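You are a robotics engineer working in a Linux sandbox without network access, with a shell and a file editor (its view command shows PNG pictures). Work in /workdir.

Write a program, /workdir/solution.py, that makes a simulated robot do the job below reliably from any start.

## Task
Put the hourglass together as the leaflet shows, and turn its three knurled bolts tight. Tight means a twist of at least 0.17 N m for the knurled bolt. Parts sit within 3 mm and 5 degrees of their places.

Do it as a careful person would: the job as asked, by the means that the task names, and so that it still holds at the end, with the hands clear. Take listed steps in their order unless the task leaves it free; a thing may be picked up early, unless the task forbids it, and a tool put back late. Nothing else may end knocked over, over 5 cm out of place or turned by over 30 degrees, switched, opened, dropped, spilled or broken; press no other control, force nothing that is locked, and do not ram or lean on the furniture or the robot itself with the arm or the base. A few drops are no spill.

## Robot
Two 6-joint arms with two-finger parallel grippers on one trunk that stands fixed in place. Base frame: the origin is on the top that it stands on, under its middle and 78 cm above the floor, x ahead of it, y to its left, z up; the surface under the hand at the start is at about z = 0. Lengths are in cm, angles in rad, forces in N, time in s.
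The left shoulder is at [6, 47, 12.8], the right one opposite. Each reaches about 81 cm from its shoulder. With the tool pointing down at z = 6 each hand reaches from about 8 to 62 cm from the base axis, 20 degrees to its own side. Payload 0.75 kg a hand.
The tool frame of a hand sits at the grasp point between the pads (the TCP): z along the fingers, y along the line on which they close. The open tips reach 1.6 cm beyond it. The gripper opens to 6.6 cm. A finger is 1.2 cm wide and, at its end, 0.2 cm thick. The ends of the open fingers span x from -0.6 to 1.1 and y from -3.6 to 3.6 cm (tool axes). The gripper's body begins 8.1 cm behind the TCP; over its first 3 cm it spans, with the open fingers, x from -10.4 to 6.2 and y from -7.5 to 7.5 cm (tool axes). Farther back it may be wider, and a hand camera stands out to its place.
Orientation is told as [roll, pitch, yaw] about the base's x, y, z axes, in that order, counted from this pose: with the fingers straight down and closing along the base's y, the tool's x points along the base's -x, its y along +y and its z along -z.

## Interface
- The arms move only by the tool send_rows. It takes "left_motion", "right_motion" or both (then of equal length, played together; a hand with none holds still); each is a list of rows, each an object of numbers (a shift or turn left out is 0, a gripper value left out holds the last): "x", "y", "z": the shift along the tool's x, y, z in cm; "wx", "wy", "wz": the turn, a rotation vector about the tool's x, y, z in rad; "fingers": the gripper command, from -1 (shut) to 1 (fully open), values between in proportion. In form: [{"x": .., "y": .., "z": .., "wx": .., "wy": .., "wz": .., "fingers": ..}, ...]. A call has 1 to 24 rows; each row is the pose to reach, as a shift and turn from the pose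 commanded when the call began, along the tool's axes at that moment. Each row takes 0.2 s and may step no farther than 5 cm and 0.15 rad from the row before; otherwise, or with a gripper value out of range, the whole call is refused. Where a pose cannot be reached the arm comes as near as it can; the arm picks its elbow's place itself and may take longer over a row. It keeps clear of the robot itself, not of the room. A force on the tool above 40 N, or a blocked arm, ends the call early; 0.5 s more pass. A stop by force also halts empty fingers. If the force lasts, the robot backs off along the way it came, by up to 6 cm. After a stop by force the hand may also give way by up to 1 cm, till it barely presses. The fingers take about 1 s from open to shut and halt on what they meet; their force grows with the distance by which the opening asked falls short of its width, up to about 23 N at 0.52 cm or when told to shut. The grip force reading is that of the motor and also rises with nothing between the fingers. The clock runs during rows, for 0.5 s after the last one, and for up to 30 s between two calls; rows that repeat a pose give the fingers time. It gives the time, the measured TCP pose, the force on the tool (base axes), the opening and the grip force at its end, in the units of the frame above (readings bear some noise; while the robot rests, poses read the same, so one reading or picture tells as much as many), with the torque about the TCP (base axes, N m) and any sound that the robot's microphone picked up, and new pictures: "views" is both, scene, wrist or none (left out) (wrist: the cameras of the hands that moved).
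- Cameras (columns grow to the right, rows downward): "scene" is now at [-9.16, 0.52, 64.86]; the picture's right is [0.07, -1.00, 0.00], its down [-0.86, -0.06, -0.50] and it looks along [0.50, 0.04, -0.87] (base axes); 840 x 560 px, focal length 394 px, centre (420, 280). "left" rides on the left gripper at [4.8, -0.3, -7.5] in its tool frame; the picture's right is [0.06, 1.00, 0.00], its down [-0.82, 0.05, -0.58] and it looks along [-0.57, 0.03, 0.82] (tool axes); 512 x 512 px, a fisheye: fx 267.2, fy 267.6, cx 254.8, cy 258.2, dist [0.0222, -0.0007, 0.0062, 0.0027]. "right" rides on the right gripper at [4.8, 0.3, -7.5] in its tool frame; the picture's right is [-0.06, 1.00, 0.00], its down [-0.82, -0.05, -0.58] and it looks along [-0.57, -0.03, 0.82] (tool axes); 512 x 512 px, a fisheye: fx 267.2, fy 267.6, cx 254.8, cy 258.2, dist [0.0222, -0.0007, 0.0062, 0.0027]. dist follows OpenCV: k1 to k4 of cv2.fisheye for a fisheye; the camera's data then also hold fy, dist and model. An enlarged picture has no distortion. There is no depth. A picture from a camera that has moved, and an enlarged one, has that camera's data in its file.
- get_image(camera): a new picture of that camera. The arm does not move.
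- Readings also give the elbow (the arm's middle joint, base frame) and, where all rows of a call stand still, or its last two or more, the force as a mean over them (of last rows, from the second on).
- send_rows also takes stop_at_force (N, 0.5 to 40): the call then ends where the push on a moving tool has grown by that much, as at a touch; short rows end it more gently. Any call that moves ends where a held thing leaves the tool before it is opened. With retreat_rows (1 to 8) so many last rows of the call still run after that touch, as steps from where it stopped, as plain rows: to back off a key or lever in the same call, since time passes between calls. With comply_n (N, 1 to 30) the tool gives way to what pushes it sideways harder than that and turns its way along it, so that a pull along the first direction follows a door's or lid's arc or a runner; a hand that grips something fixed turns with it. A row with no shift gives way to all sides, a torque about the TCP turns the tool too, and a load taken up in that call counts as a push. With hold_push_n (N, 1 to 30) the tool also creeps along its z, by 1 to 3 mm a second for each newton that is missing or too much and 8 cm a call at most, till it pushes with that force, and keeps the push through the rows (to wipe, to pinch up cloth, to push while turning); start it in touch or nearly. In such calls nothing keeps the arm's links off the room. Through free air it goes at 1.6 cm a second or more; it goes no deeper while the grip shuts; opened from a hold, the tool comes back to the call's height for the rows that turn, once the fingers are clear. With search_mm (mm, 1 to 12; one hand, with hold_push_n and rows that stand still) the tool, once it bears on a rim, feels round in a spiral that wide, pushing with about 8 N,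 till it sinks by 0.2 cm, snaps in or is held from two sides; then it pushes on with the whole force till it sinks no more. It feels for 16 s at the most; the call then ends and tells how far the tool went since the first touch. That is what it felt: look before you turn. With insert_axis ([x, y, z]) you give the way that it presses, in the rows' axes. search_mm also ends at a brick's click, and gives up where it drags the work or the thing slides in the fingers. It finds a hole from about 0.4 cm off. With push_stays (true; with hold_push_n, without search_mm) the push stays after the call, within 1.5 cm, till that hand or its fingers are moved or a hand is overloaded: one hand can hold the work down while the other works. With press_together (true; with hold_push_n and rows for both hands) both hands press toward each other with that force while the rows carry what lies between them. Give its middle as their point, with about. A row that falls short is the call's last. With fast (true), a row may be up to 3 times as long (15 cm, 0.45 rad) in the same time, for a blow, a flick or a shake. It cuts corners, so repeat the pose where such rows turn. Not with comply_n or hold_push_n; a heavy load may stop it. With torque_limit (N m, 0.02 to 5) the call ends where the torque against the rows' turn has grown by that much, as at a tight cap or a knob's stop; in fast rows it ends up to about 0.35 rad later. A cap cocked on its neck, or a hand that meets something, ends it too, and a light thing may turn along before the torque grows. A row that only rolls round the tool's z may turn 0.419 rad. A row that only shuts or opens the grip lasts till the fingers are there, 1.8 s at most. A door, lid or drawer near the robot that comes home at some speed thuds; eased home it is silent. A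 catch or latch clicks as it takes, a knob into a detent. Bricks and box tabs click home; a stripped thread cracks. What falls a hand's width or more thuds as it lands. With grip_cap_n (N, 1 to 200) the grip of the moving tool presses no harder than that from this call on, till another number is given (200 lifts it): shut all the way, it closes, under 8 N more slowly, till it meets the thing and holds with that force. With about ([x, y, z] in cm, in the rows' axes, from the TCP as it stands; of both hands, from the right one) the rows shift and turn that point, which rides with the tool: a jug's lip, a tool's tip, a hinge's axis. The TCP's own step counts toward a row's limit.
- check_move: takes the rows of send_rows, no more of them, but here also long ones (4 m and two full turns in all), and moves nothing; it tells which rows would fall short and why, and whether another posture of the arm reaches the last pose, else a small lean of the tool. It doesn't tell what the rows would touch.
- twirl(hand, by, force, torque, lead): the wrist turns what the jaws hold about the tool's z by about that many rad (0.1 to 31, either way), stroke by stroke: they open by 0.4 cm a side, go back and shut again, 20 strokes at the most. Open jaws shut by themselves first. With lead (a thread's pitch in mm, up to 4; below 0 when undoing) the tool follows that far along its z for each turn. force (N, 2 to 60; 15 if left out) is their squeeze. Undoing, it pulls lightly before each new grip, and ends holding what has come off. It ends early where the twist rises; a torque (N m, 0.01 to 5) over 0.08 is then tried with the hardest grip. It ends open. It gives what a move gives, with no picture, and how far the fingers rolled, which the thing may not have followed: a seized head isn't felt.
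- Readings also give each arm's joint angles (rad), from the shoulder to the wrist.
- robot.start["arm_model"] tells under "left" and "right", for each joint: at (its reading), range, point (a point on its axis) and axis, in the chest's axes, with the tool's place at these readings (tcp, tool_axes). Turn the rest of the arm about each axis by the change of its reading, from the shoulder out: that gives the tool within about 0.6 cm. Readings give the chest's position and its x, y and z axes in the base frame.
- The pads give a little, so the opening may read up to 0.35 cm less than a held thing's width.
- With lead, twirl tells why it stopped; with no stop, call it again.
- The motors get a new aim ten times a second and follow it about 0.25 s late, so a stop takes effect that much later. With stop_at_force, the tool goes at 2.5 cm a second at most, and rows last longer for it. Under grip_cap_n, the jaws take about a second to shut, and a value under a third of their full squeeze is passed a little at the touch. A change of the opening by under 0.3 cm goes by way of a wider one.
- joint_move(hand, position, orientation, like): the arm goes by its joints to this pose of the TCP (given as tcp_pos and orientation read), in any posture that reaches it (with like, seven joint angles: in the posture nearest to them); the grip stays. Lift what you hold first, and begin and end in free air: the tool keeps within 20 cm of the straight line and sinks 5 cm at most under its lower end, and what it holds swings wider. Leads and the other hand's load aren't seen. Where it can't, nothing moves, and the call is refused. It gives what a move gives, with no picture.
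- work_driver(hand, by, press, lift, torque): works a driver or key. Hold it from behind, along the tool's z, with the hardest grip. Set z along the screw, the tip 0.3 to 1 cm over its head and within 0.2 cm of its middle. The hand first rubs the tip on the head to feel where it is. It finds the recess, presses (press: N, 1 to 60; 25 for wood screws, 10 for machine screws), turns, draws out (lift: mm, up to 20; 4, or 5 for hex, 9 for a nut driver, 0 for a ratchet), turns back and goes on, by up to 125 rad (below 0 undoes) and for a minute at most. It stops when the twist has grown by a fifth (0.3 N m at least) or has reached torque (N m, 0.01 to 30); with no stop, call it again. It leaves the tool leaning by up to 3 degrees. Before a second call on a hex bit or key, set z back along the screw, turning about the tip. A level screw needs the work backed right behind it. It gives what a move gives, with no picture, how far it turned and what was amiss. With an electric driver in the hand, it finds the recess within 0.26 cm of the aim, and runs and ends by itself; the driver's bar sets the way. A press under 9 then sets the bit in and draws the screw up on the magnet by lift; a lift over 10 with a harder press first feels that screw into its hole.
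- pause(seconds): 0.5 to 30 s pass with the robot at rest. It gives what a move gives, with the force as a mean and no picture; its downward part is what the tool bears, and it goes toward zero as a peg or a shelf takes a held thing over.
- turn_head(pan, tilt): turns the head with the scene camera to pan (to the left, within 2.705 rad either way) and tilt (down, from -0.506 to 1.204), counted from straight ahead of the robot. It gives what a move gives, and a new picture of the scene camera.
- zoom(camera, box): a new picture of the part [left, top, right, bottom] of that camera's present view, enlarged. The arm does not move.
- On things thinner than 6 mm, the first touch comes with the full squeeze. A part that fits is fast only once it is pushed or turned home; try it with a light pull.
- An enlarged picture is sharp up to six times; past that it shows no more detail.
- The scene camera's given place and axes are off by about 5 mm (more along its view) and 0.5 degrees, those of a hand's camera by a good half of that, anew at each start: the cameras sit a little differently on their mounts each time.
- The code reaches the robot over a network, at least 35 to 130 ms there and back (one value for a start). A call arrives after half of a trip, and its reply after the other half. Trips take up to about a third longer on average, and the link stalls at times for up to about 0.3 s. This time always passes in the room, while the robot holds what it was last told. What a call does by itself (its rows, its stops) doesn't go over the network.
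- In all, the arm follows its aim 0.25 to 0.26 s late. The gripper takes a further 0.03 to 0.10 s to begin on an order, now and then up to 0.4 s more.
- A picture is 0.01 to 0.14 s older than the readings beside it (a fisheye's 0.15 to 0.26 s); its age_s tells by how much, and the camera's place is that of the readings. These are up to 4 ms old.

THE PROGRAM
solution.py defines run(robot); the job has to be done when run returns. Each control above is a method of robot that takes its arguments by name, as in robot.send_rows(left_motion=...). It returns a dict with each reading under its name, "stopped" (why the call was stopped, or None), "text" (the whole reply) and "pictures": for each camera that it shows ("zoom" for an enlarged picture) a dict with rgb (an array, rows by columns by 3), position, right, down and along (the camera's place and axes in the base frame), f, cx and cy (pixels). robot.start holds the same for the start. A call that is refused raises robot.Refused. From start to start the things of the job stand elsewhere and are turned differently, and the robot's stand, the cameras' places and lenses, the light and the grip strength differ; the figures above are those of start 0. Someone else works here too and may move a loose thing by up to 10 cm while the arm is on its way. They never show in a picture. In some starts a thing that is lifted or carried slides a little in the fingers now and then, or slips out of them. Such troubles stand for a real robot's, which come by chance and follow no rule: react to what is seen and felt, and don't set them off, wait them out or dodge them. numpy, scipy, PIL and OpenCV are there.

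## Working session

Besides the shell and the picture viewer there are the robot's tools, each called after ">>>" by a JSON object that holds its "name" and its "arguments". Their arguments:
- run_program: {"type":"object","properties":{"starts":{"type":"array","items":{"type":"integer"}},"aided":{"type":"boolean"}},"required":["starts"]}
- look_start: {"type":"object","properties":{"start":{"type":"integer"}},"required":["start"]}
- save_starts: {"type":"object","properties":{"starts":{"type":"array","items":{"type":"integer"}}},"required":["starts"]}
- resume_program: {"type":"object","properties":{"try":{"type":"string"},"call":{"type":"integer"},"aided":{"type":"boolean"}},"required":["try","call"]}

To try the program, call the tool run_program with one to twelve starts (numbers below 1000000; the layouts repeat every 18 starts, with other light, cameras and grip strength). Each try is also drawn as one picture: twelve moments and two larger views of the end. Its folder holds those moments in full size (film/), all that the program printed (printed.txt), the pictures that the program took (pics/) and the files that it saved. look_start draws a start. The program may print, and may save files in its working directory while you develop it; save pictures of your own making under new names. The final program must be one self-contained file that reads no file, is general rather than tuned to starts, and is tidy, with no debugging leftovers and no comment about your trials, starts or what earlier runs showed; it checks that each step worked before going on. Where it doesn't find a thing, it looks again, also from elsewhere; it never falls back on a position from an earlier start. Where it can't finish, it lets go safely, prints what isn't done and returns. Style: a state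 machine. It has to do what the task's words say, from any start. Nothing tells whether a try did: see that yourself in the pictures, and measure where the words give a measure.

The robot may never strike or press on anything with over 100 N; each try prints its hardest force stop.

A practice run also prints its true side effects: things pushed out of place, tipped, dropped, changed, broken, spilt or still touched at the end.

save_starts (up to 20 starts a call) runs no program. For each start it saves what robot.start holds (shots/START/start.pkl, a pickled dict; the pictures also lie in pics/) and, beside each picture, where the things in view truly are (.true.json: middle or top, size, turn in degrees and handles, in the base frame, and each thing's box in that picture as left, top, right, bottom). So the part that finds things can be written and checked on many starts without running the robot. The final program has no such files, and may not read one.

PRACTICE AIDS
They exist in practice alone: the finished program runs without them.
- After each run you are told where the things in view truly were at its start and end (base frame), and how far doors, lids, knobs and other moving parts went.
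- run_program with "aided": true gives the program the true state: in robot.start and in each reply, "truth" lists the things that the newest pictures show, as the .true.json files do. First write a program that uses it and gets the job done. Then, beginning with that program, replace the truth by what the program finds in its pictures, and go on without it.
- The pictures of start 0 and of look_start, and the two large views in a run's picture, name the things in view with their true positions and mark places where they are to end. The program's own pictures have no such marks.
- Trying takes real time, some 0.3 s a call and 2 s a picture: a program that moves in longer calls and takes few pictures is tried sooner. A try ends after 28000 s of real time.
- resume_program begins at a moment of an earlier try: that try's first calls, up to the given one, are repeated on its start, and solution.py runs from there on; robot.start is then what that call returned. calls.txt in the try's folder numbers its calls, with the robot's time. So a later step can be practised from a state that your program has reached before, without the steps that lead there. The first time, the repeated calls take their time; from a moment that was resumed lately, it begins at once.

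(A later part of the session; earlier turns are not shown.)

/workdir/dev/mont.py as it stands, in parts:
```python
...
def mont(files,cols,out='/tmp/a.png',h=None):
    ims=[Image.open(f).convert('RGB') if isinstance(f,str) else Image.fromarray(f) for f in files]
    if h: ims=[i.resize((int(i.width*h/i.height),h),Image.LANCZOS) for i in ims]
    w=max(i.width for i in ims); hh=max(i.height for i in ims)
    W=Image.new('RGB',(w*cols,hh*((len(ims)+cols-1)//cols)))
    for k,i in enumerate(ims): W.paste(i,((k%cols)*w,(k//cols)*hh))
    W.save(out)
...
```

>>> {"name": "run_program", "arguments": {"starts": [0,1,3,8], "aided": true}}

```text
start 0: the program ran to its end; ended at 154 s after 85 calls; force stops 0; side effects: none; picture: runs/005_start0/film.png
truly, at the start (base frame, cm): hourglass base middle [28.3, -5.4, 1.3], turned -87.0 degrees; dark cork ring middle [8.9, 7.6, 0.9], turned -57.0 degrees; dark cork ring middle [38.9, 26.8, 0.9], turned -47.0 degrees; sand glass middle [16.8, 27.3, 5.6], turned -3.0 degrees; walnut pillar middle [28.7, 18.1, 8.2], turned -86.0 degrees; walnut pillar middle [34.6, 18.5, 8.2], turned -86.0 degrees; walnut pillar middle [40.6, 18.9, 8.2], turned -86.0 degrees; three-armed top plate middle [45.0, -10.7, 0.6], turned -49.0 degrees; knurled bolt middle [21.6, -27.3, 8.5], turned -74.0 degrees; knurled bolt middle [27.3, -25.7, 8.5], turned -74.0 degrees; knurled bolt middle [33.1, -24.1, 8.5], turned -74.0 degrees; bolt block middle [27.2, -25.7, 2.0], turned -74.0 degrees; peg board middle [34.9, 14.5, 2.0], turned -86.0 degrees; rolled green yoga mat middle [52.5, -38.8, 6.1], its own corners [[83.0, -35.7, 5.6], [22.0, -35.7, 5.5], [22.0, -50.2, 6.1], [83.0, -50.2, 6.2]], 11% lying open; leaflet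 middle [67.4, -4.1, 13.3], turned -82.0 degrees
truly, at the end (base frame, cm): hourglass base middle [28.3, -5.4, 1.3], turned -87.0 degrees; dark cork ring middle [8.9, 7.6, 0.9], turned -57.0 degrees; sand glass middle [16.8, 27.3, 5.6], turned -3.0 degrees; walnut pillar middle [28.7, 18.1, 8.2], turned -86.0 degrees; walnut pillar middle [34.6, 18.5, 8.2], turned -86.0 degrees; walnut pillar middle [40.6, 18.9, 8.2], turned -86.0 degrees; three-armed top plate middle [45.0, -10.7, 0.6], turned -49.0 degrees; knurled bolt middle [21.6, -27.3, 8.5], turned -74.0 degrees; knurled bolt middle [27.3, -25.7, 8.5], turned -74.0 degrees; knurled bolt middle [33.1, -24.1, 8.5], turned -74.0 degrees; bolt block middle [27.2, -25.7, 2.0], turned -74.0 degrees; rolled green yoga mat middle [52.5, -38.8, 6.1], its own corners [[83.0, -35.7, 5.6], [22.0, -35.7, 5.5], [22.0, -50.2, 6.1], [83.0, -50.2, 6.2]], 11% lying open; peg board middle [34.9, 14.5, 2.0], turned -86.0 degrees; flaxseed eye pillow middle [27.6, -62.5, 1.2]; cork yoga block middle [47.0, -65.0, 3.8], turned -2.0 degrees
UNREACHABLE left [27.32669024 -5.62949534 19.        ] None
UNREACHABLE left [29.14019598 -4.85771713 19.        ] None
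UNREACHABLE left [28.3 -5.4 19. ] None
UNREACHABLE left [28.3 -5.4 19. ] None
real 1797961712.0671282 1797961881.4635599

start 1: the program ran to its end; ended at 120 s after 64 calls; force stops 0; side effects: none; picture: runs/005_start1/film.png
truly, at the start (base frame, cm): hourglass base middle [29.4, -1.1, 1.3], turned -89.0 degrees; dark cork ring middle [35.7, 31.3, 0.9], turned 4.0 degrees; dark cork ring middle [17.0, 11.8, 0.9], turned 17.0 degrees; sand glass middle [17.9, 30.4, 5.6], turned 133.0 degrees; walnut pillar middle [26.8, 19.5, 8.2], turned -97.0 degrees; walnut pillar middle [32.7, 18.8, 8.2], turned -97.0 degrees; walnut pillar middle [38.7, 18.1, 8.2], turned -97.0 degrees; three-armed top plate middle [46.2, -3.3, 0.6], turned -93.0 degrees; knurled bolt middle [14.7, -15.5, 8.5], turned -96.0 degrees; knurled bolt middle [20.7, -16.2, 8.5], turned -96.0 degrees; knurled bolt middle [26.6, -16.8, 8.5], turned -96.0 degrees; peg board middle [32.3, 14.8, 2.0], turned -97.0 degrees; bolt block middle [20.5, -16.0, 2.0], turned -96.0 degrees; rolled green yoga mat middle [52.5, -33.8, 6.1], its own corners [[83.0, -30.7, 5.6], [22.0, -30.7, 5.5], [22.0, -45.2, 6.1], [83.0, -45.2, 6.2]], 11% lying open; leaflet middle [66.8, 0.7, 13.3], turned -96.0 degrees
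truly, at the end (base frame, cm): hourglass base middle [29.4, -1.1, 1.3], turned -89.0 degrees; dark cork ring middle [35.7, 31.3, 0.9], turned 4.0 degrees; dark cork ring middle [17.0, 11.8, 0.9], turned 17.0 degrees; sand glass middle [17.9, 30.4, 5.6], turned 133.0 degrees; walnut pillar middle [26.8, 19.5, 8.2], turned -97.0 degrees; walnut pillar middle [32.7, 18.8, 8.2], turned -97.0 degrees; walnut pillar middle [38.7, 18.1, 8.2], turned -97.0 degrees; three-armed top plate middle [46.2, -3.3, 0.6], turned -93.0 degrees; knurled bolt middle [14.7, -15.5, 8.5], turned -96.0 degrees; knurled bolt middle [20.7, -16.2, 8.5], turned -96.0 degrees; knurled bolt middle [26.5, -17.0, 8.5], turned -96.0 degrees; rolled green yoga mat middle [52.5, -33.8, 6.1], its own corners [[83.0, -30.7, 5.6], [22.0, -30.7, 5.5], [22.0, -45.2, 6.1], [83.0, -45.2, 6.2]], 11% lying open; bolt block middle [20.5, -16.0, 2.0], turned -96.0 degrees; flaxseed eye pillow middle [27.6, -57.5, 1.2]; peg board middle [32.3, 14.8, 2.0], turned -97.0 degrees; cork yoga block middle [47.0, -60.0, 3.8], turned -2.0 degrees
real 1797961712.0830529 1797961845.5985267

start 3: the program ran to its end; ended at 98 s after 56 calls; force stops 0; side effects: none; picture: runs/005_start3/film.png
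truly, at the start (base frame, cm): hourglass base middle [29.7, -6.3, 1.3], turned -83.0 degrees; dark cork ring middle [14.8, -10.3, 0.9], turned 142.0 degrees; dark cork ring middle [42.9, 26.1, 0.9], turned -87.0 degrees; sand glass middle [15.8, 6.2, 5.6], turned 14.0 degrees; walnut pillar middle [28.2, 14.4, 8.2], turned -86.0 degrees; walnut pillar middle [34.1, 14.8, 8.2], turned -86.0 degrees; walnut pillar middle [40.1, 15.2, 8.2], turned -86.0 degrees; three-armed top plate middle [45.4, -5.5, 0.6], turned -172.0 degrees; knurled bolt middle [28.6, -25.2, 8.5], turned -78.0 degrees; knurled bolt middle [34.5, -23.9, 8.5], turned -78.0 degrees; knurled bolt middle [40.4, -22.7, 8.5], turned -78.0 degrees; bolt block middle [34.3, -23.9, 2.0], turned -78.0 degrees; peg board middle [34.4, 10.8, 2.0], turned -86.0 degrees; rolled green yoga mat middle [52.5, -38.8, 6.1], its own corners [[83.0, -35.7, 5.6], [22.0, -35.7, 5.5], [22.0, -50.2, 6.1], [83.0, -50.2, 6.2]], 11% lying open; leaflet middle [67.9, -7.4, 13.3], turned -83.0 degrees
truly, at the end (base frame, cm): hourglass base middle [29.7, -6.3, 1.3], turned -83.0 degrees; dark cork ring middle [14.8, -10.3, 0.9], turned 142.0 degrees; dark cork ring middle [42.9, 26.1, 0.9], turned -87.0 degrees; sand glass middle [15.8, 6.2, 5.6], turned 14.0 degrees; walnut pillar middle [28.2, 14.4, 8.2], turned -86.0 degrees; walnut pillar middle [34.1, 14.8, 8.2], turned -86.0 degrees; walnut pillar middle [40.1, 15.2, 8.2], turned -86.0 degrees; three-armed top plate middle [45.4, -5.5, 0.6], turned -172.0 degrees; knurled bolt middle [28.6, -25.2, 8.5], turned -78.0 degrees; knurled bolt middle [34.5, -23.9, 8.5], turned -78.0 degrees; knurled bolt middle [40.4, -22.7, 8.5], turned -78.0 degrees; bolt block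 middle [34.3, -23.9, 2.0], turned -78.0 degrees; rolled green yoga mat middle [52.5, -38.8, 6.1], its own corners [[83.0, -35.7, 5.6], [22.0, -35.7, 5.5], [22.0, -50.2, 6.1], [83.0, -50.2, 6.2]], 11% lying open; peg board middle [34.4, 10.8, 2.0], turned -86.0 degrees; flaxseed eye pillow middle [27.6, -62.5, 1.2]; hand towel middle [54.1, 47.0, 0.3], its own corners [[29.7, 61.5, 0.4], [29.5, 33.8, 0.4], [77.7, 33.1, 0.4], [77.9, 60.7, 0.3]], 100% lying open
UNREACHABLE left [29.29370248 -5.38625916 19.        ] None
UNREACHABLE left [28.73049711 -6.54507986 19.        ] None
UNREACHABLE left [30.53138844 -5.7443083  19.        ] None
UNREACHABLE left [29.7 -6.3 19. ] None
UNREACHABLE left [29.7 -6.3 19. ] None
real 1797961711.8762476 1797961825.085394

start 8: the program ran to its end; ended at 120 s after 64 calls; force stops 0; side effects: none; picture: runs/005_start8/film.png
truly, at the start (base frame, cm): hourglass base middle [28.6, -1.1, 1.3], turned -87.0 degrees; dark cork ring middle [15.6, 20.4, 0.9], turned -53.0 degrees; dark cork ring middle [30.3, 29.4, 0.9], turned 88.0 degrees; sand glass middle [16.4, -2.7, 5.6], turned -83.0 degrees; walnut pillar middle [25.4, 20.7, 8.2], turned -95.0 degrees; walnut pillar middle [31.4, 20.2, 8.2], turned -95.0 degrees; walnut pillar middle [37.4, 19.7, 8.2], turned -95.0 degrees; three-armed top plate middle [48.4, 0.5, 0.6], turned -16.0 degrees; knurled bolt middle [19.6, -17.0, 8.5], turned -78.0 degrees; knurled bolt middle [25.5, -15.7, 8.5], turned -78.0 degrees; knurled bolt middle [31.4, -14.5, 8.5], turned -78.0 degrees; bolt block middle [25.4, -15.6, 2.0], turned -78.0 degrees; peg board middle [31.1, 16.2, 2.0], turned -95.0 degrees; hand towel middle [54.1, 52.0, 0.3], its own corners [[29.7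, 66.5, 0.4], [29.5, 38.8, 0.4], [77.7, 38.1, 0.4], [77.9, 65.7, 0.3]], 100% lying open; rolled green yoga mat middle [52.5, -33.8, 6.1], its own corners [[83.0, -30.7, 5.6], [22.0, -30.7, 5.5], [22.0, -45.2, 6.1], [83.0, -45.2, 6.2]], 11% lying open; leaflet middle [68.5, 1.2, 13.3], turned -91.0 degrees
truly, at the end (base frame, cm): hourglass base middle [28.6, -1.1, 1.3], turned -87.0 degrees; dark cork ring middle [15.6, 20.4, 0.9], turned -53.0 degrees; dark cork ring middle [30.3, 29.4, 0.9], turned 88.0 degrees; sand glass middle [16.4, -2.7, 5.6], turned -83.0 degrees; walnut pillar middle [25.4, 20.7, 8.2], turned -95.0 degrees; walnut pillar middle [31.4, 20.2, 8.2], turned -95.0 degrees; walnut pillar middle [37.4, 19.7, 8.2], turned -95.0 degrees; three-armed top plate middle [48.4, 0.5, 0.6], turned -16.0 degrees; knurled bolt middle [19.6, -17.0, 8.5], turned -78.0 degrees; knurled bolt middle [25.3, -15.9, 8.5], turned -78.0 degrees; knurled bolt middle [31.4, -14.5, 8.5], turned -78.0 degrees; rolled green yoga mat middle [52.5, -33.8, 6.1], its own corners [[83.0, -30.7, 5.6], [22.0, -30.7, 5.5], [22.0, -45.2, 6.1], [83.0, -45.2, 6.2]], 11% lying open; bolt block middle [25.4, -15.6, 2.0], turned -78.0 degrees; peg board middle [31.1, 16.2, 2.0], turned -95.0 degrees; flaxseed eye pillow middle [27.6, -57.5, 1.2]; cork yoga block middle [47.0, -60.0, 3.8], turned -2.0 degrees
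real 1797961711.9596355 1797961848.3051958
```

```bash
cd /workdir; tail -qn1 runs/00[5-8]*/printed.txt
```

```text
real 1797961712.0671282 1797961881.4635599
real 1797961712.0830529 1797961845.5985267
real 1797961711.8762476 1797961825.085394
real 1797961711.9596355 1797961848.3051958
```

```bash
cd /workdir; ls runs/005_start0/pics | grep png | tr '\n' ' '; python3 - <<'E'
import pickle,sys
sys.path.insert(0,'dev'); from mont import mont
L=pickle.load(open('runs/005_start0/log.pkl','rb'))
ims=[l['r']['pictures']['zoom']['rgb'] for l in L if l['name']=='zoom' and l['tag']!='geo']
ims+= [l['r']['pictures']['right']['rgb'] for l in L if l['tag']=='err' and 'right' in l['r']['pictures']][8:10]
mont(ims,3)
E
```

```text
000_left.png 000_right.png 000_scene.png 003_scene.png 004_zoom.png 007_right.png 010_right.png 012_right.png 016_right.png 019_right.png 023_right.png 027_right.png 031_right.png 036_right.png 039_right.png 041_right.png 047_left.png 049_left.png 053_left.png 057_left.png 060_left.png 062_left.png 066_left.png 070_left.png 072_left.png 077_left.png 078_zoom.png 087_right.png 088_zoom.png 092_right.png 093_zoom.png 094_zoom.png 095_zoom.png 104_left.png 105_zoom.png 106_zoom.png 
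```

View /tmp/a.png

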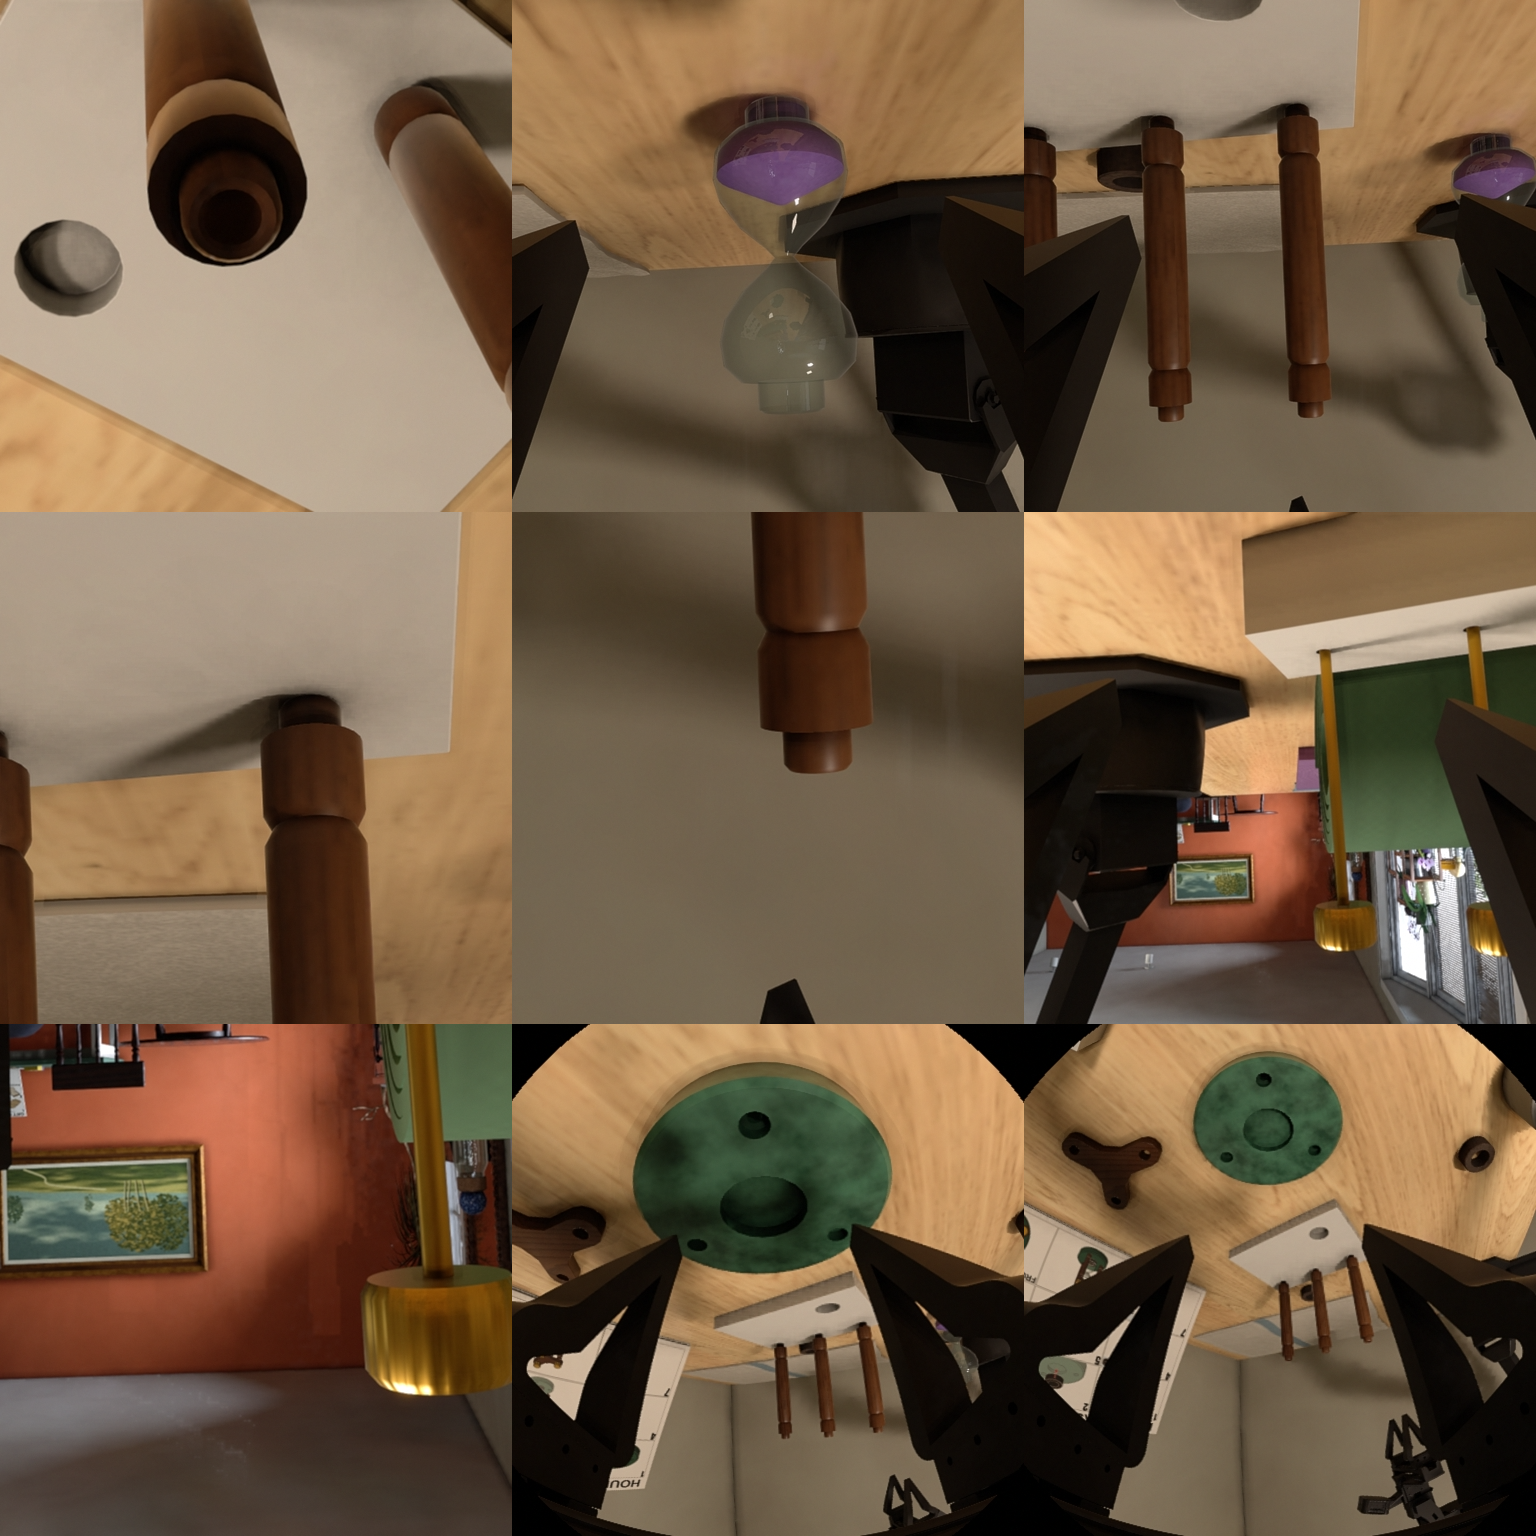

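```bash
cd /workdir; cat > dev/rect.py <<'E'
exec(open('/workdir/dev/xlib.py').read())
import cv2,sys
sys.path.insert(0,'/workdir/dev'); from mont import mont
def projN(pic,P):
    d=P-pic['position']; c=d@np.array([pic['right'],pic['down'],pic['along']]).T
    if 'dist' in pic:
        r=np.hypot(c[...,0],c[...,1]); th=np.arctan2(r,c[...,2]); k=pic['dist']; t=th*(1+k[0]*th**2+k[1]*th**4+k[2]*th**6+k[3]*th**8)
        return np.stack([pic['cx']+pic['f']*t*c[...,0]/r,pic['cy']+pic['fy']*t*c[...,1]/r],-1)
    return np.stack([pic['cx']+pic['f']*c[...,0]/c[...,2],pic['cy']+pic['f']*c[...,1]/c[...,2]],-1)
def rect(pic,o,ex,ey,w,h,s=60,grid=True,gain=1.5):
    a,b=np.meshgrid(np.arange(-w*s,w*s)/s,np.arange(-h*s,h*s)/s)
    u=projN(pic,np.array(o)+a[...,None]*np.array(ex)+b[...,None]*np.array(ey)).astype(np.float32)
    im=cv2.remap(pic['rgb'],u[...,0],u[...,1],cv2.INTER_CUBIC); im=np.clip(255*(im/255.)**(1/gain),0,255).astype(np.uint8)
    if grid:
        for i in range(-int(w),int(w)+1):
            for j in range(-int(h),int(h)+1): cv2.drawMarker(im,(int((i+w)*s),int((j+h)*s)),(255,0,255),cv2.MARKER_CROSS,7)
    return im
E
python3 - <<'E'
exec(open('dev/rect.py').read())
L=pickle.load(open('runs/004_start0/log.pkl','rb'))
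Z=[l['r']['pictures']['zoom'] for l in L if l['name']=='zoom' and l['tag']=='geo']
print([ (z['f'],z['cx'],z['cy']) for z in Z])
a=rect(Z[0],[28.3,-5.4,2.5],[0,-1,0],[-1,0,0],7,7,50)
b=rect(Z[1],[45,-10.7,1.2],[0,-1,0],[-1,0,0],7,7,50)
mont([a,b],2)
E
```

```text
[(2397.6, 133.9, 304.3), (2397.6, -24.3, 693.9), (2397.6, 633.0, -310.4), (2397.6, 1333.0, 79.1), (1838.2, 798.0, 550.7), (1838.2, -387.3, 331.3)]
```

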